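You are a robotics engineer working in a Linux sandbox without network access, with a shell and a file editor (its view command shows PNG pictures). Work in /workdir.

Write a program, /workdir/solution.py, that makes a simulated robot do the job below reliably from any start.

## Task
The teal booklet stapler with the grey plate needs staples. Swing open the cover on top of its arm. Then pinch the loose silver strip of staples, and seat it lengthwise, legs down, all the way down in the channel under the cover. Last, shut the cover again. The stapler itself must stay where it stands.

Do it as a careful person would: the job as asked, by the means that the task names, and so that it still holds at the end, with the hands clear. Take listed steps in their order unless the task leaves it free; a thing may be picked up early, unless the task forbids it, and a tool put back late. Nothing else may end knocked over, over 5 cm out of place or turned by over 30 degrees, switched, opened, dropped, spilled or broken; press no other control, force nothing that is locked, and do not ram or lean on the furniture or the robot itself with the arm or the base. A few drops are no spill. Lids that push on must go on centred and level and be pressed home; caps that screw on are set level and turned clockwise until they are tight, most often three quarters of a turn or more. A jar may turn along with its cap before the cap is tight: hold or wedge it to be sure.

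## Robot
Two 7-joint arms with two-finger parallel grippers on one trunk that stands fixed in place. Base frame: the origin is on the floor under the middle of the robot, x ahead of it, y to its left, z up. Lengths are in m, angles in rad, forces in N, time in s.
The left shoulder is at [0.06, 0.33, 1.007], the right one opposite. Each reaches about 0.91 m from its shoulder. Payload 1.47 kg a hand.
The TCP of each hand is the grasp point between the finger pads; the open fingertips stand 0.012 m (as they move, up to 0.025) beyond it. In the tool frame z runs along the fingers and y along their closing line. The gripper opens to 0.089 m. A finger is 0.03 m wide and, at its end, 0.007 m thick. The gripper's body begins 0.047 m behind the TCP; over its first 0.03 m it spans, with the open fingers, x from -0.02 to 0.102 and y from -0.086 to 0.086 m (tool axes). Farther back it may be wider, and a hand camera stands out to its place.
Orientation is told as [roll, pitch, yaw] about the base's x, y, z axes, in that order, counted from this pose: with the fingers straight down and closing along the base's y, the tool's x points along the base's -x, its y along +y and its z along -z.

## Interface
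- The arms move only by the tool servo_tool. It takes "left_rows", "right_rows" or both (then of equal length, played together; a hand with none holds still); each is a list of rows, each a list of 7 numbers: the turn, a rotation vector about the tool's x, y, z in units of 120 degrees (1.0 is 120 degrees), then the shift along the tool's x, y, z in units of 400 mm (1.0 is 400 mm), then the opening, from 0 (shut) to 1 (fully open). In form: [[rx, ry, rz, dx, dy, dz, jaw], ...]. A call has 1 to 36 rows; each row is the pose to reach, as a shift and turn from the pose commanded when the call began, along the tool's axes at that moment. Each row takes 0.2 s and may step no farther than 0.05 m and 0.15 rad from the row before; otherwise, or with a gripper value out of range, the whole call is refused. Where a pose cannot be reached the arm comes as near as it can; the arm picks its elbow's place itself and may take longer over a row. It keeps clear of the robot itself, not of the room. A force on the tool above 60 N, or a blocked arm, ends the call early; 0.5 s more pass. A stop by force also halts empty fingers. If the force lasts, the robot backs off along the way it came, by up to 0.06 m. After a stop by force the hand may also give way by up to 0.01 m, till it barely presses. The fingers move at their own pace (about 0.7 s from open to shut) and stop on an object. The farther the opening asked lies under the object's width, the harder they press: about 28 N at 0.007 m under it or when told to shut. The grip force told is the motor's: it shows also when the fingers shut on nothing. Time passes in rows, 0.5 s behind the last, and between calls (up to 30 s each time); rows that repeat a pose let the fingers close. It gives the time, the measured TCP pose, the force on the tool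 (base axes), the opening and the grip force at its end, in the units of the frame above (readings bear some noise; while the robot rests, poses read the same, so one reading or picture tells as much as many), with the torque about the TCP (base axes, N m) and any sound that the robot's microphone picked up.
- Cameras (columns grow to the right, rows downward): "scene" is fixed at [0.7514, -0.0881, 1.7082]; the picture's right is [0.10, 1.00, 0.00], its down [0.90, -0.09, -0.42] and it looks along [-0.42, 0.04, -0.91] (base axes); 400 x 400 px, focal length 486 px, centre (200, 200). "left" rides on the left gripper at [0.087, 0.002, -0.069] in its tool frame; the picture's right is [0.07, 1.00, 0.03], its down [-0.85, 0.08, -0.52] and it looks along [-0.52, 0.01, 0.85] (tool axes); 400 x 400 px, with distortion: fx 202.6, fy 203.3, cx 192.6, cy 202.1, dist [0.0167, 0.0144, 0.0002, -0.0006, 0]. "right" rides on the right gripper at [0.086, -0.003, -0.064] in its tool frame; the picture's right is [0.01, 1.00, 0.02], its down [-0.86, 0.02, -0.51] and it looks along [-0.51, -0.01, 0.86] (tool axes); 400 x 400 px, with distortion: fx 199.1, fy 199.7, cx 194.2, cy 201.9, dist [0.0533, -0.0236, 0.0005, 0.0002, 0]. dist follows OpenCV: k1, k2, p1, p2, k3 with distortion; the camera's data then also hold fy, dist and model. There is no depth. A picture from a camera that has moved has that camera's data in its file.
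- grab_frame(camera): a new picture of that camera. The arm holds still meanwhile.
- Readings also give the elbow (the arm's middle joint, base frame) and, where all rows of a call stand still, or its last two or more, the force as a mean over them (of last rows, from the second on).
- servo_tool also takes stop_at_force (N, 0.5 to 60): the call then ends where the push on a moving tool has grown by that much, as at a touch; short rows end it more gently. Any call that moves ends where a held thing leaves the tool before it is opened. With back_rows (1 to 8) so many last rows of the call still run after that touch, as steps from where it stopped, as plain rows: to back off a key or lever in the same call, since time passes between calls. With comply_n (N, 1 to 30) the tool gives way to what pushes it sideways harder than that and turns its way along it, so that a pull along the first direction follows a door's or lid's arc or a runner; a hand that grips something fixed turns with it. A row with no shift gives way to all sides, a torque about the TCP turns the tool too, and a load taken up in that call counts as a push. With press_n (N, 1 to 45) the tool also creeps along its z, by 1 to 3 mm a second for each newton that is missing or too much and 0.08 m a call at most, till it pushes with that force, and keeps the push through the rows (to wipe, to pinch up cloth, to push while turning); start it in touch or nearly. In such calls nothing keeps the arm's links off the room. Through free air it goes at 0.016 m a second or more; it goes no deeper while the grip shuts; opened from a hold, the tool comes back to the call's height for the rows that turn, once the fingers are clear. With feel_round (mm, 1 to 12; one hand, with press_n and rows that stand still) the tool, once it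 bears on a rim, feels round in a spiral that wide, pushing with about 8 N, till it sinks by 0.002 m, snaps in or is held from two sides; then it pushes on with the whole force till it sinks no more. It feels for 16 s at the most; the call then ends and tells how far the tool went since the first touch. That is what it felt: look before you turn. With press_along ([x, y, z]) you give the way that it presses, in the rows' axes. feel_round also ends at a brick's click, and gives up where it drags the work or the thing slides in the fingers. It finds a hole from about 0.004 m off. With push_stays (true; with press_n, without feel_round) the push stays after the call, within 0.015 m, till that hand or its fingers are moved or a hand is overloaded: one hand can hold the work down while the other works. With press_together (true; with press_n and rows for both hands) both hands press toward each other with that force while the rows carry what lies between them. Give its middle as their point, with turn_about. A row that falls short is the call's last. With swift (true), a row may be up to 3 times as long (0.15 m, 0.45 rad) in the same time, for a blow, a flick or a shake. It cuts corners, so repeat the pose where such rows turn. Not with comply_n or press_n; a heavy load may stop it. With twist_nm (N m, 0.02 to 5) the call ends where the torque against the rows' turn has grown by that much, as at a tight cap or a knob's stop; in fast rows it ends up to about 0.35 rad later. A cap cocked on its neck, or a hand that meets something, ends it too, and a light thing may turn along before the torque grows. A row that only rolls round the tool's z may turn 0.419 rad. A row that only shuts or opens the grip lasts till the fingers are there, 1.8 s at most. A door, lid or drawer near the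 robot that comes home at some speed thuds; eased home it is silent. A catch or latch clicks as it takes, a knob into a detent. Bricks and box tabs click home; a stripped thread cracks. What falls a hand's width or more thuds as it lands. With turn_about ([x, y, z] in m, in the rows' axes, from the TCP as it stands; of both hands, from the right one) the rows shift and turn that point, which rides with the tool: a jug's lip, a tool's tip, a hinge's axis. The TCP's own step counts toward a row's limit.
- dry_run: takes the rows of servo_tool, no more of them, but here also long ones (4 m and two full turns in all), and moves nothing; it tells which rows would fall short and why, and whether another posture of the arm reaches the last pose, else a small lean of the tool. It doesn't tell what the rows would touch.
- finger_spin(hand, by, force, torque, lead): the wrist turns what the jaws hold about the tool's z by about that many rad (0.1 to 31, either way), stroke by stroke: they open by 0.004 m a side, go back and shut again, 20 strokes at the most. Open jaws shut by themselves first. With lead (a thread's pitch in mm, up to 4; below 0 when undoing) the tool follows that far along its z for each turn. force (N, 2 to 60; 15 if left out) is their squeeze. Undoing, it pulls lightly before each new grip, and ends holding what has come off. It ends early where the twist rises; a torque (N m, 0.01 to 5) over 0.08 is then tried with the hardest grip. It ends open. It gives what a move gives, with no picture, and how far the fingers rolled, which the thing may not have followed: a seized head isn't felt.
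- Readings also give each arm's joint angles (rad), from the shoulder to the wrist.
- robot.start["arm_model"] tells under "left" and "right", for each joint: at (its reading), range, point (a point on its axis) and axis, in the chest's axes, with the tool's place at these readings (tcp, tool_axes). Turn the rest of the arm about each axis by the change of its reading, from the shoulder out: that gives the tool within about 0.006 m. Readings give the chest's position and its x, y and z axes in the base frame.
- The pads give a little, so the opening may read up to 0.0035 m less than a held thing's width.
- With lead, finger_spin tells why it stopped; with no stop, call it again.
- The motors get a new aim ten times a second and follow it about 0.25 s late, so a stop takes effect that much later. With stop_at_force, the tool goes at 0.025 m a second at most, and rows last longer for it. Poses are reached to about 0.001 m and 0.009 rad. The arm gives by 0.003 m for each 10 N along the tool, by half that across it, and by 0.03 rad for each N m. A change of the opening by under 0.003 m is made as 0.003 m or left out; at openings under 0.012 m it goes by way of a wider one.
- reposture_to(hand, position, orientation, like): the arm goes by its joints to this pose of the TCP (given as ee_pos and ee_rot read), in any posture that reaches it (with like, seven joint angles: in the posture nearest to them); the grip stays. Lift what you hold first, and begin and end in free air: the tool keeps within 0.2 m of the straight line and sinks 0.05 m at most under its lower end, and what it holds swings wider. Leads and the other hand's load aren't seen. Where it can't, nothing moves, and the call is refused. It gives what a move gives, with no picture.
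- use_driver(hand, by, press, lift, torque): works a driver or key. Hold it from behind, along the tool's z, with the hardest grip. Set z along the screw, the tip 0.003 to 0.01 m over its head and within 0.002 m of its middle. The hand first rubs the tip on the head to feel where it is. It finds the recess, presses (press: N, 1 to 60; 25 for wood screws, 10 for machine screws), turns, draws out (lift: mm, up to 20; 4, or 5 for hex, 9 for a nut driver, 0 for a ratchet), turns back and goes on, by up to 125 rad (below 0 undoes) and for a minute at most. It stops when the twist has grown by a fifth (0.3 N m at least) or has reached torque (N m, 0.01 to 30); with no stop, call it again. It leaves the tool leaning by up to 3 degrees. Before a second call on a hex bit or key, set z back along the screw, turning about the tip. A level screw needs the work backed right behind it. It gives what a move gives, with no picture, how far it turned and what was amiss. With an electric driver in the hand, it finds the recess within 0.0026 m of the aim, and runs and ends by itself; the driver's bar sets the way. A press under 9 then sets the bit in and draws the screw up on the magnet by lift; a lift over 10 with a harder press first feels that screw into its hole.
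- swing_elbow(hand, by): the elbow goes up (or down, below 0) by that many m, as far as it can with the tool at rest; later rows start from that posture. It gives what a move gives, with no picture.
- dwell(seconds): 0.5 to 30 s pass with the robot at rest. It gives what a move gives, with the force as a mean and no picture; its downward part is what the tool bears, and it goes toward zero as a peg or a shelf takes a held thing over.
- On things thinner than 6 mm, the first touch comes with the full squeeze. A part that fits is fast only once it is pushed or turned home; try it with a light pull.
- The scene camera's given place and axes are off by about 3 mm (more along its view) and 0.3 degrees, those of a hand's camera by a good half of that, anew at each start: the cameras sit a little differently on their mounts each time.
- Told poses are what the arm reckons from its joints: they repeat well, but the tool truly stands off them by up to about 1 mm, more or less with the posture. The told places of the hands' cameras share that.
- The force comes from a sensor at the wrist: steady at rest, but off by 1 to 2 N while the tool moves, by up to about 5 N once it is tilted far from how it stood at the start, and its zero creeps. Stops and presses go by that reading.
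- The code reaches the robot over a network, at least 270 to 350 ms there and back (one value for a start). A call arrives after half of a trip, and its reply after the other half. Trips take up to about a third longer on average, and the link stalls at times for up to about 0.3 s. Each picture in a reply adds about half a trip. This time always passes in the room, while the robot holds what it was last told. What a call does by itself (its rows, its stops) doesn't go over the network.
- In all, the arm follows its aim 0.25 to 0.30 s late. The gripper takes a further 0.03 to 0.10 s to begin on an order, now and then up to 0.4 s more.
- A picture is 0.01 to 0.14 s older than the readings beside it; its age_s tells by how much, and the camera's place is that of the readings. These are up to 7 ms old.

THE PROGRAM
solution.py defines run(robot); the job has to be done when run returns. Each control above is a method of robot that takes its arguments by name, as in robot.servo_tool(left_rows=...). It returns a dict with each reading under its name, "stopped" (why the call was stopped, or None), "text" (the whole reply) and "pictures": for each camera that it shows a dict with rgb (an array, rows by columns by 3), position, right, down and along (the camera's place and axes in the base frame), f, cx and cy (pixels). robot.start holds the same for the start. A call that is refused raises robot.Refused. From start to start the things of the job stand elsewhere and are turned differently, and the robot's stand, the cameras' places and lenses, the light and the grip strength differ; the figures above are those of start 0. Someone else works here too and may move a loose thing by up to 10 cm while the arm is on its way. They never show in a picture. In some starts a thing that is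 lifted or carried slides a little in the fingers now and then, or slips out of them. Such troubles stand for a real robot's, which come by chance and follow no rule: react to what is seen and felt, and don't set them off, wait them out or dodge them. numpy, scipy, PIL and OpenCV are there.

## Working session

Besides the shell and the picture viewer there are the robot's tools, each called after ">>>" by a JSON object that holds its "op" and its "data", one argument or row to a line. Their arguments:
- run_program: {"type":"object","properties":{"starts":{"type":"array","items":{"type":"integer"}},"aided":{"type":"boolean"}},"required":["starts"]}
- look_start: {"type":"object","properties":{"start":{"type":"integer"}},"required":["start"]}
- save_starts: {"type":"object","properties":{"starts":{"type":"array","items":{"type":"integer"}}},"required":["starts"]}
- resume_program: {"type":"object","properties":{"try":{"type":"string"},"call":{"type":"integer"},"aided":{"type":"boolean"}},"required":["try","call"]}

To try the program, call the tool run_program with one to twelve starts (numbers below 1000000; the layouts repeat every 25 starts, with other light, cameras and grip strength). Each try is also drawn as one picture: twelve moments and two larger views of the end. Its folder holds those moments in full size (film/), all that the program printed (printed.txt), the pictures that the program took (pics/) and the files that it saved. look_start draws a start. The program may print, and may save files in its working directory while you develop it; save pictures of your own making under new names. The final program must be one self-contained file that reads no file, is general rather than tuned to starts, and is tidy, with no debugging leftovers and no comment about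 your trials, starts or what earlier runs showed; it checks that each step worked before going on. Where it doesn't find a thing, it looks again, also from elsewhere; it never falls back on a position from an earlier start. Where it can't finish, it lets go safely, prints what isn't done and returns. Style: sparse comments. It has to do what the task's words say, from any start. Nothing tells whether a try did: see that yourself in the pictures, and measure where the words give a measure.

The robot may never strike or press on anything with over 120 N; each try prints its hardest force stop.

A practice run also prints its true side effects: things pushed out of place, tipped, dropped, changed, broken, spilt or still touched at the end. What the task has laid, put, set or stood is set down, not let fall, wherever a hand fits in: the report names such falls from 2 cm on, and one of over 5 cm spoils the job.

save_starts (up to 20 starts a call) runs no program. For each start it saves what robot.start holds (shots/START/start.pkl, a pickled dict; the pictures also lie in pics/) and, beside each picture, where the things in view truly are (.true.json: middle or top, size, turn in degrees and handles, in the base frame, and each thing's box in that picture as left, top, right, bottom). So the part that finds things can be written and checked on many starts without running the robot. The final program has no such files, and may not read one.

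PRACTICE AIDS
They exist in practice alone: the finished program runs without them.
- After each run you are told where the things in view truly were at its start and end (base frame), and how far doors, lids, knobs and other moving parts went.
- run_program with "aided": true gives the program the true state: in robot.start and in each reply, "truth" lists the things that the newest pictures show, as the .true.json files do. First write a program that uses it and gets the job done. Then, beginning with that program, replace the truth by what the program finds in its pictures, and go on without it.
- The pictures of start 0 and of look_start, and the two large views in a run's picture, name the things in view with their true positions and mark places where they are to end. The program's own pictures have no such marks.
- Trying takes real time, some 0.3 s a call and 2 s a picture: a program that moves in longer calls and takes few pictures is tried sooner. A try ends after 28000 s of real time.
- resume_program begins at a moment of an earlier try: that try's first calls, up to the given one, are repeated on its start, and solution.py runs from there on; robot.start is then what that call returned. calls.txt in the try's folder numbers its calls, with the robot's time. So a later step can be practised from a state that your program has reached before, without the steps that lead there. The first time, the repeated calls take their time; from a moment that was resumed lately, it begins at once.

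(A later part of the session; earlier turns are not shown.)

```bash
cd /workdir && ls && wc -l src/* && cat build.sh && cat src/f_job.py
```

```text
build.sh
dev
pics
runs
shots
solution.py
src
src_v1
src_v2
start0
  131 src/a_geom.py
  175 src/b_stapler.py
  122 src/c_table.py
  132 src/d_strip.py
  221 src/e_hand.py
  578 src/f_job.py
 1359 total
#!/bin/sh
cd /workdir
cat src/*.py "$@" > solution.py
python -m py_compile solution.py && rm -rf __pycache__


# ---------------------------------------------------------------- the job

Stance = collections.namedtuple("Stance", "merit hand heading lean pos rot")
LEVER, WIDE_OPEN, SEAT = 0.14, 96 * DEG, 0.098
ALL_ROUND, SLEWS = np.arange(0, 360, 30) * DEG, np.radians([-70, -35, 0, 35, 70])
LEANS, HOOK_SKEWS = np.radians([35, 45, 55]), np.radians([0, 20, 40])
HOLDS = list(itertools.product((0.15, 0.178, 0.195), (0.027, 0.04, 0.053, 0.066),
                               np.radians([0, 12]), np.radians([0, 15, 24, 33, 42])))
ROLL = {LEGS_DOWN: 0.0, ON_SIDE: 52 * DEG, LEGS_UP: 77 * DEG}
ASTRIDE, OVER_COVER = LENGTH + 0.012, 0.046


def bite(lean):
    """Where the pads' corners take the strip so that they fit the channel: behind its middle, over its foot."""
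    return 0.009 * np.cos(2 * lean), 0.0105 - 0.009 * np.sin(2 * lean)


def best_first(stances):
    return sorted(stances, key=lambda stance: -stance.merit)


class Job:
    def __init__(self, robot):
        self.hands = left, right = Hand(robot, "left"), Hand(robot, "right")
        left.mate, right.mate = right, left
        self.stapler = self.table = self.rolled_from = None
        self.leads, self.dead_ends = [], []
        self.survey_shifts = itertools.cycle((0.0, -0.06, 0.05))
        self.catch_is_stiff = self.seated = False

    # Looking round

    def survey(self):
        for hand in self.hands:
            if self.table:
                self.park(hand)
            hand.width = FULLY_OPEN
        move_both({hand: (np.array([0.40, 0.21 * hand.side, 1.17]), hand.aim_rot) for hand in self.hands})
        views, rot = [], facing(0, 30 * DEG)
        for row, x in enumerate(np.array([0.42, 0.52, 0.62]) + next(self.survey_shifts)):
            for y in np.array([0.14, 0.0, -0.14]) * (-1) ** row:
                move_both({hand: (hand.within_reach(np.array([x, y + 0.21 * hand.side, 1.18]), rot), rot)
                           for hand in self.hands})
                views += [hand.look() for hand in self.hands]
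        return views

    def find_things(self):
        views = self.survey()
        for hand in self.hands:
            own = [view for view in views if view.hand == hand.name]
            offset = mount_offset(own)
            hand.mount_error = hand.mount_error + offset
            for view in own:
                view.origin = view.origin + view.tool @ offset
        for guess in stapler_guesses(views, table_height(views)):
            guess[4] = cover_angle(views, guess)
            pose, agreement = fit_stapler(views, guess, [0.02, 0.02, 0.02, 0.2, 0.2])
            if agreement > 0.5:
                self.stapler, self.table = pose, Table(views, pose)
                self.leads = self.leads[:1] + strips_from_afar(views, self.table, pose)
                return
        raise Setback("the stapler was not found")

    def refit(self, views):
        slack = 0.004, 0.004, 0.001, 0.03, 0.05
        pose, agreement = fit_stapler(views, self.stapler, slack, reaches=(10, 7, 5, 3, 2.5))
        if agreement < 0.4:
            raise Setback("the stapler is not as it was last seen")
        self.stapler = pose

    def see_cover(self, views):
        self.stapler[4] = cover_angle(views, self.stapler)
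        self.refit(views)

    def on_stapler(self, part, point):
        return self.stapler[:3] + part_axes(self.stapler)[part] @ point

    # Getting about

    def room(self, hand, pos, rot, width, slews=(0.0,)):
        """The gap between the arm and what stands on the table. That from the fingers to the stapler counts triple."""
        centres, radii = hand.balls(pos, rot, width, slews)
        return min(np.min(self.table.distance(centres) - radii),
                   np.min((stapler_distance(self.stapler, centres) - radii) * np.where(radii < 0.03, 3, 1)))

    def ease(self, hand, pos, rot, width):
        """About 1 for a pose with room and reach to spare, 0 for one without."""
        room, spare = self.room(hand, pos, rot, width), hand.spare_reach(pos, rot)
        if min(room, spare) < 0.005:
            return 0.0
        leeway = np.interp(self.room(hand, pos, rot, width, SLEWS), [-0.02, 0.03], [0, 0.4])
        flip = np.interp(hand.wrist_bend(pos, rot), [-30 * DEG, 10 * DEG], [0.5, 1])
        failures = sum(who is hand and np.linalg.norm((where - pos)[:2]) < 0.02 and np.allclose(how, rot, atol=0.1)
                       for who, where, how in self.dead_ends)
        return max((10 * min(room, 0.04) + leeway + 6 * min(spare, 0.035)) * flip - 0.5 * failures, 0.0)

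    def stances(self, point, headings, leans, width, hands=None):
        """Ways to bring the corners of the pads to a point."""
        found = []
        for hand, heading, lean in itertools.product(hands or self.hands, headings, leans):
            rot = facing(heading, lean)
            pos = point - rot @ pad_corner(width)
            twist = abs(wrap(heading - hand.bearing(pos)))
            ease = twist < 112 * DEG and self.ease(hand, pos, rot, width)
            if ease:
                merit = ease - 0.05 * twist + 0.02 * np.trace(rot.T @ hand.aim_rot)
                found.append(Stance(merit, hand, heading, lean, pos, rot))
        return best_first(found)

    def travel(self, hand, pos, rot):
        """Go up, across at the lowest level that is clear, and down; in short stretches where the wrist has no leeway."""
        def room(poses, slews):
            return min(self.room(hand, *pose, hand.width, slews) for pose in poses)

        ends = [(hand.aim, hand.aim_rot), (pos, rot)]
        lowest, safe = max(hand.aim[2], pos[2]), self.table.z + 0.32
        for level in [*np.arange(lowest, safe, 0.02), max(lowest, safe)]:
            stops = [(hand.within_reach(np.array([*p[:2], level]), r), r) for p, r in ends]
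            poses = [(hand.within_reach(p, r), r) for p, r in hand.path(stops + ends[1:], step=0.03)]
            if all(room(poses, slews) >= min(0.04, room(ends, slews) - 0.004) for slews in ([0.0], SLEWS)):
                break
        self.dead_ends.append((hand, pos, rot))
        while poses:
            hand.raise_elbow()
            count, slews = 10 if room(poses[:10], SLEWS) > 0.005 else 2, [hand.slew()]
            stretch, poses = poses[:count], poses[count:]
            if room(stretch, slews) < min(room([(hand.pos, hand.rot)], slews) - 0.004, 0):
                raise Setback("the arm has no room")
            if not hand.can_follow(stretch):
                raise Setback("the arm does not reach")
            hand.follow(stretch)
        self.dead_ends.pop()

    def park(self, hand):
        try:
            if np.linalg.norm(hand.aim - hand.home[0]) > 0.02:
                self.travel(hand, *hand.home)
            if abs(hand.joints - HOME_JOINTS).max() < 80 * DEG:
                return
        except Setback:
            with contextlib.suppress(Setback):
                hand.shift((self.table.z + 0.4 - hand.aim[2]) * Z, step=0.02)
        hand.unwind()

    def hover(self, stance, height, width):
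        hand = stance.hand
        self.park(hand.mate)
        hand.width = width
        self.travel(hand, stance.pos + height * Z, stance.rot)
        return hand

    def withdraw(self):
        """Put down or let go of what is held, and take both hands away."""
        for hand in sorted(self.hands, key=lambda hand: -hand.pos[2]) if self.table else []:
            try:
                hand.relax()
                if self.holds(hand):
                    hand.touch((self.table.z - hand.pos[2]) * Z, step=0.003)
                if hand.opening > hand.width + 0.002:
                    hand.grip(min(hand.opening + 0.012, FULLY_OPEN))
                if self.room(hand, hand.pos, hand.rot, hand.width, []) < 0.03:
                    with contextlib.suppress(Setback):
                        hand.shift(-0.03 * hand.rot[:, 2], step=0.01)
                self.park(hand)
            except (Setback, hand.robot.Refused) as reason:
                print(f"The {hand.name} hand stopped on its way back: {reason}.")

    # Opening the cover

    def cover_axes(self, angle):
        return part_axes([*self.stapler[:4], angle])["cover"]

    def pinch_pose(self, angle, back=0.0):
        rot = facing(self.stapler[3], 35 * DEG + 0.75 * max(angle - 55 * DEG, 0))
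        return self.stapler[:3] + LEVER * self.cover_axes(angle)[:, 0] - (0.017 + back) * rot[:, 2], rot

    def pinched_angle(self, hand):
        x, _, z = (hand.pos + 0.017 * hand.rot[:, 2] - self.stapler[:3]) @ self.cover_axes(0)
        return np.arctan2(z, x)

    def hook_pose(self, hand, skew, back=0.0):
        """The shut fingers slanting in under the cover's lip from the side."""
        rot = self.cover_axes(0) @ facing(-90 * DEG * hand.side, 60 * DEG, skew * hand.side)
        lip = self.on_stapler("arm", (0.149 + 0.007 / np.cos(skew), 0.0155 * hand.side, -0.009))
        return lip - rot @ (0.015, 0, 0.012 + back), rot

    def hook_ease(self, hand):
        """How easily a hand gets under the lip, and how far from square."""
        return max((self.ease(hand, *self.hook_pose(hand, skew, 0.04), 0.0) * (1 - skew / 2), skew) for skew in HOOK_SKEWS)

    def hold_pose(self, hand, hold, height):
        """The shut fingertips over a spot of the plate, the hand leaning back and to its own side."""
        x, y, lean, roll = hold
        rot = turn(Z, self.stapler[3]) @ turn(X, -roll * hand.side) @ facing(15 * DEG * hand.side, lean)
        return self.on_stapler("base", (x, y * hand.side, PLATE_TOP + height)) - TIP * rot[:, 2], rot

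    def best_hold(self, worker, work_pose):
        """The merit and the way of holding the plate down beside the worker. Held near its middle it tips least."""
        holder, options = worker.mate, [(0.0, HOLDS[0])]
        there, sizes = worker.balls(*work_pose, OVER_COVER, [0.0])
        for hold in HOLDS:
            centres, radii = holder.balls(*self.hold_pose(holder, hold, 0.004), 0.0, [0.0])
            if np.min(spatial.distance_matrix(centres, there) - radii[:, None] - sizes) > 0.01:
                x, y, lean, roll = hold
                steadiness = 1.3 - 3 * abs(x - 0.17) - 8 * y - 0.2 * lean - 0.05 * roll
                options.append((steadiness * self.ease(holder, *self.hold_pose(holder, hold, 0.018), 0.0), hold))
        return max(options)

    def hold_plate(self, worker, work_pose):
        holder, (merit, hold) = worker.mate, self.best_hold(worker, work_pose)
        if not merit:
            raise Setback("there is no room to hold the plate")
        self.park(worker)
        holder.width = 0.0
        self.travel(holder, *self.hold_pose(holder, hold, 0.106))
        self.refit([holder.look()])
        self.travel(holder, *self.hold_pose(holder, hold, 0.018))
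        holder.tare = holder.force
        if not holder.touch(-0.025 * Z, force=3, step=0.002):
            raise Setback("the plate was not felt")

    def release_plate(self, holder):
        """Take both hands off, and see how the cover stands."""
        views = [holder.mate.look()]
        self.park(holder.mate)
        holder.relax()
        holder.shift(-0.03 * holder.rot[:, 2])
        self.travel(holder, self.on_stapler("base", (0.09, 0.115 * holder.side, 0.25)), holder.aim_rot)
        self.see_cover(views + [holder.look()])

    def pull_catch(self, worker):
        """Pull up harder and harder, against the other hand, until the hand gets away."""
        up = self.cover_axes(self.stapler[4])[:, 2]
        start = worker.pos @ up
        for pull in np.arange(3, 46, 3):
            worker.mate.bear_down(np.clip(1.6 * pull, 32, 48))
            worker.push(pull * up)
            if worker.pos @ up > start + 0.007:
                return
        raise Setback("the cover does not give")

    def pry_catch(self, worker):
        """Free a stiff catch from below, where the fingers need no grip."""
        skew = self.hook_ease(worker)[1]
        self.hold_plate(worker, self.hook_pose(worker, skew))
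        worker.width = 0.0
        self.travel(worker, *self.hook_pose(worker, skew, back=0.04))
        self.refit([worker.look()])
        worker.settle(*self.hook_pose(worker, skew))
        worker.tare = worker.force
        if worker.touch(0.012 * self.cover_axes(0)[:, 2]):
            self.pull_catch(worker)
        worker.relax()
        worker.shift(-0.04 * worker.rot[:, 2], step=0.015)
        self.release_plate(worker.mate)

    def swing_up(self, worker):
        self.hold_plate(worker, self.pinch_pose(0))
        worker.width = OVER_COVER
        self.travel(worker, *self.pinch_pose(self.stapler[4], back=0.05))
        worker.mate.bear_down(32)
        self.refit([worker.look()])
        worker.move(*self.pinch_pose(self.stapler[4]), step=0.012)
        worker.tare = worker.force
        worker.grip(0.023)
        if not 0.029 < worker.opening < 0.036:
            raise Setback("the fingers missed the cover")
        self.catch_is_stiff = True
        self.pull_catch(worker)
        worker.follow(worker.path(map(self.pinch_pose, np.linspace(self.pinched_angle(worker), WIDE_OPEN, 28)[1:])))
        if worker.opening < 0.029:
            raise Setback("the fingers slid off the cover")
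        self.stapler[4], self.catch_is_stiff = self.pinched_angle(worker), False
        worker.relax()
        worker.grip(0.05)
        worker.shift(-0.05 * worker.rot[:, 2], step=0.02)
        self.release_plate(worker.mate)

    def open_cover(self):
        def pry_ease(worker):
            ease, skew = self.hook_ease(worker)
            return ease * self.best_hold(worker, self.hook_pose(worker, skew))[0]

        def swing_ease(worker):
            reaches = worker.spare_reach(*self.pinch_pose(0)) > 0.015
            return self.best_hold(worker, self.pinch_pose(0))[0] * reaches * (1 - 0.05 * worker.side)

        if self.catch_is_stiff and self.stapler[4] < 2 * DEG and any(map(pry_ease, self.hands)):
            self.pry_catch(max(self.hands, key=pry_ease))
        if self.stapler[4] < 88 * DEG:
            self.swing_up(max(self.hands, key=swing_ease))
        if self.stapler[4] < 88 * DEG:
            raise Setback("the cover did not stay open")

    # Getting hold of the strip

    def grasps(self, strip):
        """Ways to pinch the strip by its ends."""
        if np.ptp(floor_level(self.stapler, footprint(strip))) > 0:
            return []
        found, leans = [], LEANS[-1:] if strip.lie == LEGS_UP else LEANS
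        for heading, lean in itertools.product(strip.yaw + np.array([90, -90]) * DEG, leans):
            behind, over = np.abs(bite(lean)) if ROLL[strip.lie] else bite(lean)
            for grasp in self.stances(strip.foot + turn(Z, heading) @ (-behind, 0, over), [heading], [lean], ASTRIDE):
                if ROLL[strip.lie]:
                    bonus = 2.0 * (self.rolled_from is not None and np.cos(heading - self.rolled_from) > 0)
                else:
                    ease = self.channel_ease(grasp.hand, lean)
                    bonus = 1.5 * (ease > 0) + ease - 0.3 * abs(lean - 43 * DEG)
                found.append(grasp._replace(merit=grasp.merit + bonus))
        return best_first(found)

    def handiness(self, strip):
        return max((grasp.merit for grasp in self.grasps(strip)), default=-1.0)

    def look_for_strip(self, lead, height, radius):
        point = lead.foot + height * Z
        stances = [grasp._replace(pos=grasp.pos + height * Z) for grasp in self.grasps(lead) if height < 0.1]
        stances += self.stances(point, ALL_ROUND, [0, 0.3], FULLY_OPEN)
        for stance in stances:
            if self.room(stance.hand, stance.pos, stance.rot, FULLY_OPEN) > 0.005:
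                view = self.hover(stance, 0.0, FULLY_OPEN).look()
                return strip_from_near(view, self.table, self.stapler, lead.foot, radius)
        return lead._replace(score=0.0)

    def sight_strip(self):
        """Look from near at each place where the strip may lie, and round it."""
        while self.leads:
            lead = self.leads[0]
            strip = self.look_for_strip(lead, 0.06, 0.03) if lead.score > 0 else lead
            if strip.score < 0.55:
                strip = self.look_for_strip(lead, 0.19, 0.13)
                if 0.3 < strip.score < 0.55:
                    strip = self.look_for_strip(strip, 0.06, 0.03)
            if strip.score >= 0.55:
                self.leads = [strip]
                return strip
            self.leads.pop(0)
        raise Setback("the strip was not found")

    def drag(self, strip):
        """Slide the strip under a fingertip to where it can be pinched."""
        plans, levels = [], floor_level(self.stapler, footprint(strip))
        stances = self.stances(strip.foot + 0.012 * Z, ALL_ROUND, [15 * DEG, *LEANS], 0.0)[:8]
        for heading, length in itertools.product(ALL_ROUND + self.stapler[3], (0.04, 0.08)):
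            shift = length * turn(Z, heading)[:, 0]
            way = floor_level(self.stapler, footprint(strip) + np.linspace(0, shift[:2], 20)[:, None])
            goal = strip._replace(foot=np.array([*(strip.foot + shift)[:2], self.table.z + way[-1].max()]))
            if np.all(way <= levels):
                bare = 1.0 if way[-1].max() else self.table.bare(goal.foot)
                away = min(stapler_distance(self.stapler, goal.foot + 0.04 * Z), 0.08)
                worth = 0.5 * self.handiness(goal) + 4 * bare + 5 * away - 2 * length
                for stance in stances:
                    ease = self.ease(stance.hand, stance.pos + shift, stance.rot, 0.0)
                    if ease:
                        plans.append((worth + 0.5 * (stance.merit + ease), stance, goal))
        if not plans:
            raise Setback("the strip is out of reach")
        _, stance, goal = max(plans, key=lambda plan: plan[0])
        hand = self.hover(stance, 0.012, 0.0)
        hand.tare = hand.force
        hand.touch(-0.03 * Z)
        hand.push(-4 * Z)
        sink = hand.corner()[2] - goal.foot[2] - HEIGHT if np.ptp(levels) else strip.foot[2] - goal.foot[2]
        hand.move(hand.aim + [*(goal.foot - strip.foot)[:2], -sink], step=0.005)
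        hand.shift(0.02 * Z, step=0.01)
        self.leads = [goal]

    def reach_strip(self):
        """Bring the open fingers just over the strip, wherever it lies by then."""
        strip = self.sight_strip()
        for _ in range(8):
            grasps = self.grasps(strip)
            if not grasps:
                self.drag(strip)
                strip = self.sight_strip()
                continue
            grasp = grasps[0]
            view = self.hover(grasp, 0.016, ASTRIDE + 0.008).look()
            seen = strip_from_near(view, self.table, self.stapler, strip.foot, 0.02)
            if seen.lie == LEGS_DOWN and hollowness(view, seen) > 0.045:
                seen = seen._replace(lie=LEGS_UP)
            if seen.score < 0.45:
                strip = self.sight_strip()
            elif seen.lie != strip.lie or np.linalg.norm(seen.foot - strip.foot) > 0.006:
                strip = seen
                self.leads = [seen]
            else:
                spin = turn(Z, wrap(seen.yaw - strip.yaw, np.pi))
                return seen, grasp._replace(pos=seen.foot + spin @ (grasp.pos - strip.foot), rot=spin @ grasp.rot)
        raise Setback("the strip could not be got at")

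    def lift_strip(self, grasp):
        hand = grasp.hand
        hand.width = ASTRIDE
        hand.settle(grasp.pos + 0.008 * Z, grasp.rot)
        if not hand.touch(-0.018 * Z) or hand.pos[2] > grasp.pos[2] + 0.001:
            self.dead_ends.append((hand, grasp.pos, grasp.rot))
            raise Setback("the fingers did not come down beside the strip")
        hand.move(hand.aim + (bite(grasp.lean)[1] + (tip_length(LENGTH) - tip_length(ASTRIDE)) * np.cos(grasp.lean)) * Z)
        hand.grip(LENGTH - 0.005)
        hand.shift(0.02 * Z, step=0.008)
        self.check_held(hand)

    def holds(self, hand):
        return hand.width < LENGTH - 0.004 and abs(hand.opening - LENGTH) < 0.0025

    def check_held(self, hand):
        if not self.holds(hand):
            raise Setback("the strip is not in the fingers")

    def resting_place(self, strip, grasp):
        """Where to lay the strip so that it is easy to pinch; a quarter turn further over unless its legs point down."""
        feet = [self.on_stapler("base", (x, y, FOOT)) for x in (0.03, 0.09, 0.15) for y in (-0.2, -0.14, 0.14, 0.2, 0.26)]
        options, lean = [(-np.inf, grasp, strip)], grasp.lean - ROLL[strip.lie]
        for foot in feet + [strip.foot]:
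            worth = 5 * self.table.bare(foot) - 5 * np.linalg.norm(foot - grasp.hand.pos)
            for stance in self.stances(foot, grasp.heading + ALL_ROUND, [lean], ASTRIDE, [grasp.hand]):
                there = strip._replace(foot=foot, yaw=stance.heading + np.pi / 2, lie=LEGS_DOWN)
                options.append((worth + stance.merit + self.handiness(there), stance, there))
        return max(options, key=lambda option: option[0])[1:]

    def set_down(self, stance, there):
        hand = self.hover(stance, 0.025, stance.hand.width)
        self.check_held(hand)
        hand.touch(-0.032 * Z)
        hand.grip(ASTRIDE + 0.008)
        self.leads = [there]
        hand.shift(0.03 * Z)

    # Seating the strip

    def channel_pose(self, hand, lean, height, x=SEAT, aside=0.0, width=LENGTH):
        """The hand leaning in from its own side, with the corners of its pads this high over the channel's floor."""
        rot = part_axes(self.stapler)["arm"] @ facing(-90 * DEG * hand.side, lean)
        point = self.on_stapler("arm", (x, hand.side * bite(lean)[0] + aside, FLOOR + height))
        return point - rot @ pad_corner(width), rot

    def channel_ease(self, hand, lean):
        return self.ease(hand, *self.channel_pose(hand, lean, 0.024), ASTRIDE)

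    def over_floor(self, hand):
        return (hand.corner() - self.stapler[:3]) @ part_axes(self.stapler)["arm"][:, 2] - FLOOR

    def lay_in(self, grasp):
        """Set the strip on the channel's floor. A drop would set it sliding down the slope."""
        hand = grasp.hand
        self.travel(hand, *self.channel_pose(hand, grasp.lean, 0.026))
        self.refit([hand.look()])
        forward, _, up = part_axes(self.stapler)["arm"].T
        for aside in (0.0, 0.0025, -0.0025, 0.005, -0.005):
            self.check_held(hand)
            hand.settle(*self.channel_pose(hand, grasp.lean, 0.018, aside=aside * hand.side))
            if hand.touch(-0.022 * up) and self.over_floor(hand) < 0.0065:
                break
        else:
            raise Setback("the strip does not go down into the channel")
        self.check_held(hand)
        hand.grip(ASTRIDE)
        self.seated = True
        hand.move(hand.aim + 0.001 * up)
        hand.move(hand.aim - 0.003 * forward, step=0.001)
        hand.move(hand.aim + 0.03 * up, step=0.005)

    def lies_in_channel(self, hand):
        """Feel with the shut fingertips whether the strip lies flat in the channel."""
        hand.width = 0.0
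        _, across, up = part_axes(self.stapler)["arm"].T
        for x in (0.105, 0.052):
            pos, rot = self.channel_pose(hand, LEANS[0], 0.026, x, width=0.0)
            tilted = turn(across, 10 * DEG) @ rot
            self.travel(hand, pos + (rot - tilted) @ pad_corner(0.0), tilted)
            hand.touch(-0.028 * up, force=3)
            level = self.over_floor(hand)
            hand.move(hand.aim + 0.025 * up, step=0.002)
            if abs(level - HEIGHT - 0.001) < 0.002:
                return True
        return False

    def carry(self, strip, grasp):
        """Take the strip into the channel or, where this grasp does not allow that, lay it better."""
        if not ROLL[strip.lie] and self.channel_ease(grasp.hand, grasp.lean):
            self.lift_strip(grasp)
            self.lay_in(grasp)
        else:
            stance, there = self.resting_place(strip, grasp)
            self.lift_strip(grasp)
            self.set_down(stance, there)
            self.rolled_from = stance.heading if ROLL[strip.lie] else None

    def seat_strip(self):
        self.open_cover()
        for _ in range(20):
            if self.seated:
                return
            if not any(self.channel_ease(hand, lean) for hand in self.hands for lean in LEANS):
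                self.dead_ends.clear()
                raise Setback("no hand has room at the channel")
            strip, grasp = self.reach_strip()
            hand = grasp.hand
            try:
                self.carry(strip, grasp)
            except Setback:
                if self.holds(hand):
                    self.set_down(*self.resting_place(strip, grasp))
                if hand.width > LENGTH:
                    raise
                print("The strip slipped from the fingers.")
                under = hand.corner() - 0.04 * hand.rot[:, 0]
                self.leads, self.rolled_from = [Strip(0.0, np.array([*under[:2], self.table.z]))], None
                self.seated = over_stapler(self.stapler, hand.corner()[:2], 0.01)[1] and self.lies_in_channel(hand)
        raise Setback("the strip could not be carried legs down")

    # Shutting the cover

    def stroke_pose(self, angle, along=0.135):
        """The shut fingertips lying against the top of the cover."""
        rot, axes = facing(self.stapler[3], 35 * DEG), self.cover_axes(angle)
        tip = axes @ (along, 0, 0.0065 + 0.015 * abs(rot[:, 0] @ axes[:, 2]))
        return self.stapler[:3] + tip - TIP * rot[:, 2], rot

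    def stroke_down(self, hand):
        start = self.stapler[4] + 6 * DEG
        pos, rot = self.stroke_pose(start + 6 * DEG)
        self.travel(hand, self.on_stapler("base", (-0.08, 0.03 * hand.side, 0.27)), rot)
        hand.follow(hand.path([(pos + 0.05 * Z, rot), self.stroke_pose(start)]))
        hand.follow(hand.path(map(self.stroke_pose, np.arange(3.5 * DEG, start, 3 * DEG)[::-1])))
        hand.shift(0.03 * Z, step=0.015)
        self.stapler[4] = 2.5 * DEG

    def feel_cover(self, hand):
        """Come down on the cover's end; tells how much higher it stands than when shut."""
        hand.tare = hand.force
        if not hand.touch(-0.035 * Z, force=3, step=0.002):
            raise Setback("the cover was not felt")
        return hand.pos[2] - self.stroke_pose(0.0, along=0.157)[0][2]

    def shut_cover(self):
        hand = max(self.hands, key=lambda hand: hand.spare_reach(*self.stroke_pose(0)))
        self.park(hand.mate)
        hand.width = 0.0
        if self.stapler[4] > 5 * DEG:
            self.stroke_down(hand)
        pos, rot = self.stroke_pose(6 * DEG, along=0.159)
        self.travel(hand, pos, rot)
        self.feel_cover(hand)
        for press in np.minimum(np.arange(8, 64, 4), 48):
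            if "click" not in hand.text:
                hand.push(-press * Z)
        clicked = "click" in hand.text
        hand.move(pos, step=0.002)
        proud = self.feel_cover(hand)
        hand.move(pos + 0.04 * Z, step=0.01)
        if proud > (0.005 if clicked else 0.0025):
            raise Setback("the cover did not latch")


def run(robot):
    job = Job(robot)
    steps = [("open the cover", job.open_cover, 5), ("seat the strip", job.seat_strip, 6),
             ("shut the cover", job.shut_cover, 3)]
    for done, (name, step, attempts) in enumerate(steps):
        for attempt in range(attempts):
            try:
                if attempt or not done:
                    job.find_things()
                step()
                break
            except (Setback, robot.Refused) as reason:
                print(f"Could not {name}: {reason}.")
                job.withdraw()
        else:
            print("Not done: " + ", ".join(step[0] for step in steps[done:]) + ".")
            return
    job.withdraw()
    print("The stapler is loaded and shut.")
```

```bash
cd /workdir && cat src/e_hand.py
```

```text
# ---------------------------------------------------------------- the hands

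FULLY_OPEN, TIP = 0.0889, 0.0257
HOME_JOINTS = np.radians([-48, -42, 15, 121, 19, 88, -35])
# The wrist and the forearm as balls: outward along the wrist's axis, toward the elbow, and radius.
ARM_BALLS = np.array([(-0.025, 0, 0.047), (0.055, 0, 0.047), (0.055, 0.065, 0.04), (0, 0.14, 0.05), (0, 0.22, 0.05)])


class Setback(Exception):
    """A step did not go as planned."""


def facing(heading, lean=0.0, roll=0.0):
    """Tool axes with the camera toward the heading, and the fingers leaning that way from straight down."""
    return turn(Z, heading) @ turn(Y, -lean) @ turn(X, roll + np.pi)


def pad_corner(width):
    """The lowest point of a leaning hand: midway between the corners of its pads."""
    return np.array([-0.015, 0.0, tip_length(width)])


def hand_balls(width):
    """The hand as balls: x, y, z in the tool's axes, and radius."""
    gap, tip = width / 2, tip_length(width)
    half = [(x, gap + 0.0035, tip - z, 0.0035) for x in (-0.012, 0, 0.012) for z in (0.003, 0.014, 0.026)]
    half += [(-0.012, gap / 3, tip - 0.003, 0.0035), (0, gap + 0.006, tip - 0.025, 0.011),
             (0, gap + 0.009, tip - 0.05, 0.018), (0, gap + 0.025, tip - 0.07, 0.02), (0, 0.02, -0.085, 0.04)]
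    body = [(0.08, 0, -0.068, 0.027), (-0.05, 0, -0.11, 0.02),
            (0, 0, -0.13, 0.045), (0, 0, -0.18, 0.05), (0, 0, -0.24, 0.05)]
    return np.vstack([half, np.multiply(half, [1, -1, 1, 1]), body])


class Hand:
    def __init__(self, robot, name):
        self.robot, self.name, self.mate = robot, name, None
        self.side = 1 if name == "left" else -1
        self.shoulder = np.array([0.06, 0.33 * self.side, 1.007])
        self.home = np.array([0.36, 0.42 * self.side, 1.17]), facing(0, 15 * DEG)
        self.mount_error, self.tare = np.zeros(3), np.zeros(3)
        self.read(robot.start)
        self.aim, self.aim_rot, self.width = self.pos, self.rot, FULLY_OPEN

    def read(self, reply):
        self.pos = np.array(reply[self.name + "_ee_pos"], float)
        self.rot = Rotation.from_euler("xyz", reply[self.name + "_ee_rot"]).as_matrix() @ facing(np.pi)
        self.force = np.array(reply[self.name + "_wrist_force"], float)
        self.opening, self.joints = reply[self.name + "_opening"], np.array(reply[self.name + "_joint angles"])
        self.text = reply.get("text") or ""

    def heed(self, reply):
        """Take in the readings after a move. A stop leaves both hands aiming where they are."""
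        for hand in (self, self.mate):
            hand.read(reply)
            if reply["stopped"]:
                hand.aim, hand.aim_rot = hand.pos, hand.rot
        if reply["stopped"]:
            raise Setback(reply["stopped"])

    def look(self):
        return View(self.robot.grab_frame(camera=self.name)["pictures"][self.name], self)

    def corner(self):
        return self.pos + self.rot @ pad_corner(self.opening)

    # The arm's shape

    def bearing(self, pos):
        return np.arctan2(pos[1] - self.shoulder[1], pos[0] - self.shoulder[0])

    def _way_to_shoulder(self, pos, rot):
        x, y, _ = (self.shoulder - pos) @ rot
        return np.arctan2(y, x)

    def slew(self):
        """How far the wrist stands round the tool from the shoulder's side."""
        return wrap(np.pi + self.side * self.joints[6] - self._way_to_shoulder(self.pos, self.rot))

    def wrist(self, pos, rot, slew=0.0):
        """The wrist's place, the tool's axes turned with x toward it, and the way on to the raised elbow."""
        axes = rot @ turn(Z, self._way_to_shoulder(pos, rot) + slew)
        place = pos + axes @ (0.076, 0, -0.247)
        span = self.shoulder - place
        rise = np.sqrt(max(0.33 ** 2 - span @ span / 4, 0))
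        return place, axes, unit(span / 2 + rise * unit(Z - span * span[2] / (span @ span)))

    def wrist_bend(self, pos, rot):
        """Below zero the wrist would have to flip over."""
        _, axes, onward = self.wrist(pos, rot)
        return np.arctan2(onward @ axes[:, 0], -onward @ axes[:, 2])

    def spare_reach(self, pos, rot):
        return 0.649 - np.linalg.norm(self.wrist(pos, rot)[0] - self.shoulder)

    def within_reach(self, pos, rot):
        """The place, drawn toward the shoulder as far as needed."""
        inward = -turn(Z, self.bearing(pos))[:, 0]
        places = (pos + gap * inward for gap in np.arange(0, 0.4, 0.002))
        return next((place for place in places if self.spare_reach(place, rot) > 0.004), pos)

    def balls(self, pos, rot, width, slews):
        """Centres and radii of balls that cover the hand and the forearm."""
        local = hand_balls(width)
        centres = [pos + local[:, :3] @ rot.T]
        for place, axes, onward in (self.wrist(pos, rot, slew) for slew in slews):
            centres.append(place + ARM_BALLS[:, :2] @ [self.side * axes[:, 1], onward])
        return np.vstack(centres), np.r_[local[:, 3], np.tile(ARM_BALLS[:, 2], len(slews))]

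    # Moving

    def _angles(self, pos, rot):
        heading, pitch, roll = Rotation.from_matrix(rot @ turn(X, np.pi)).as_euler("ZYX")
        middle = self.bearing(pos) - 0.2 * self.side
        return middle + wrap(heading - middle), -pitch, roll

    def path(self, stops, step=0.04, rows=1):
        """Poses on straight lines through the stops, turning the way that the wrist allows."""
        poses = [(self.aim, self.aim_rot)]
        for stop in stops:
            a, b = (np.r_[pose[0], self._angles(*pose)] for pose in (poses[-1], stop))
            heading, lean, roll = abs(b - a)[3:]
            count = int(max(np.linalg.norm((b - a)[:3]) / step, np.hypot(heading + roll, lean) / 0.13)) + 1
            poses += [(p[:3], facing(*p[3:])) for p in np.linspace(a, b, max(count, rows) + 1)[1:]]
        return poses[1:]

    def rows(self, poses):
        return [np.r_[Rotation.from_matrix(self.aim_rot.T @ rot).as_rotvec() / (120 * DEG),
                      (pos - self.aim) @ self.aim_rot / 0.4, self.width / FULLY_OPEN].tolist() for pos, rot in poses]

    def can_follow(self, poses):
        return "fall short" not in self.robot.dry_run(**{self.name + "_rows": self.rows(poses)})["text"]

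    def follow(self, poses):
        servo({self: poses})

    def move(self, pos, rot=None, step=0.04):
        self.follow(self.path([(pos, self.aim_rot if rot is None else rot)], step))

    def shift(self, by, step=0.04):
        """A move in free air, kept within reach."""
        self.move(self.within_reach(self.aim + by, self.aim_rot), step=step)

    def settle(self, pos, rot):
        """Move, then take out what the arm is off by."""
        self.move(pos, rot, step=0.01)
        for gain in (1.0, 0.6):
            if np.linalg.norm((pos - self.pos)[:2]) > 0.0006:
                self.move(self.aim + gain * (pos - self.pos))

    def raise_elbow(self):
        if abs(np.prod(np.sin(self.joints[1:3]))) > 0.4:
            with contextlib.suppress(self.robot.Refused):
                self.heed(self.robot.swing_elbow(hand=self.name, by=0.3))

    def unwind(self):
        """Go home from high up by the joints. A flipped wrist is first stretched out, so that it can turn back."""
        if abs(self.joints[4]) > 90 * DEG:
            with contextlib.suppress(Setback):
                self.move(np.array([0.5, 0.46 * self.side, 1.3]), facing(0, 80 * DEG))
        pos, rot = self.home
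        angles = Rotation.from_matrix(rot @ facing(np.pi).T).as_euler("xyz")
        self.heed(self.robot.reposture_to(hand=self.name, position=pos.tolist(), orientation=angles.tolist(),
                                          like=HOME_JOINTS.tolist()))
        self.aim, self.aim_rot = self.pos, self.rot

    # Gripping and feeling

    def grip(self, width):
        self.width = width
        self.follow([(self.aim, self.aim_rot)])

    def touch(self, shift, force=2.0, step=0.001):
        """Advance until something is felt; tells whether it was."""
        start, rot, way = self.aim, self.aim_rot, unit(shift)
        try:
            servo({self: self.path([(start + shift, rot)], step)}, stop_at_force=force)
        except Setback as reason:
            if "force" not in str(reason):
                raise
            self.aim, self.aim_rot = start + way * ((self.pos - start) @ way), rot
            return True
        return False

    def push(self, force, step=0.003):
        """Tension the arm so that the tool pushes with about this force."""
        axes = turn(Z, self.bearing(self.pos))
        give = axes @ np.array([[0.6, 0, 0.34], [0, 0.5, 0], [0.34, 0, 0.83]]) @ axes.T / 1000
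        poses = self.path([(self.aim + give @ (force + self.force - self.tare), self.aim_rot)], step)
        self.follow(poses + 3 * poses[-1:])

    def bear_down(self, force):
        """Build up a downward push in steps, so that the fingertips do not skid."""
        for _ in range(4):
            felt = self.force[2] - self.tare[2]
            if felt < force - 4:
                self.push(-min(force, 1.5 * max(felt, 0) + 7) * Z)

    def relax(self):
        if np.linalg.norm(self.aim - self.pos) > 0.003:
            self.move(self.pos, step=0.005)


def servo(paths, **options):
    """Play one path for each hand given."""
    leader = next(iter(paths))
    for first in range(0, len(paths[leader]), 36):
        parts = {hand: poses[first:first + 36] for hand, poses in paths.items()}
        rows = {hand.name + "_rows": hand.rows(part) for hand, part in parts.items()}
        leader.heed(leader.robot.servo_tool(**rows, **options))
        short = "out of reach" in leader.text
        for hand, part in parts.items():
            hand.aim, hand.aim_rot = (hand.pos, hand.rot) if short else part[-1]
        if short:
            raise Setback("a pose was out of reach")


def move_both(goals):
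    rows = max(len(hand.path([goal])) for hand, goal in goals.items())
    servo({hand: hand.path([goal], rows=rows) for hand, goal in goals.items()})
```

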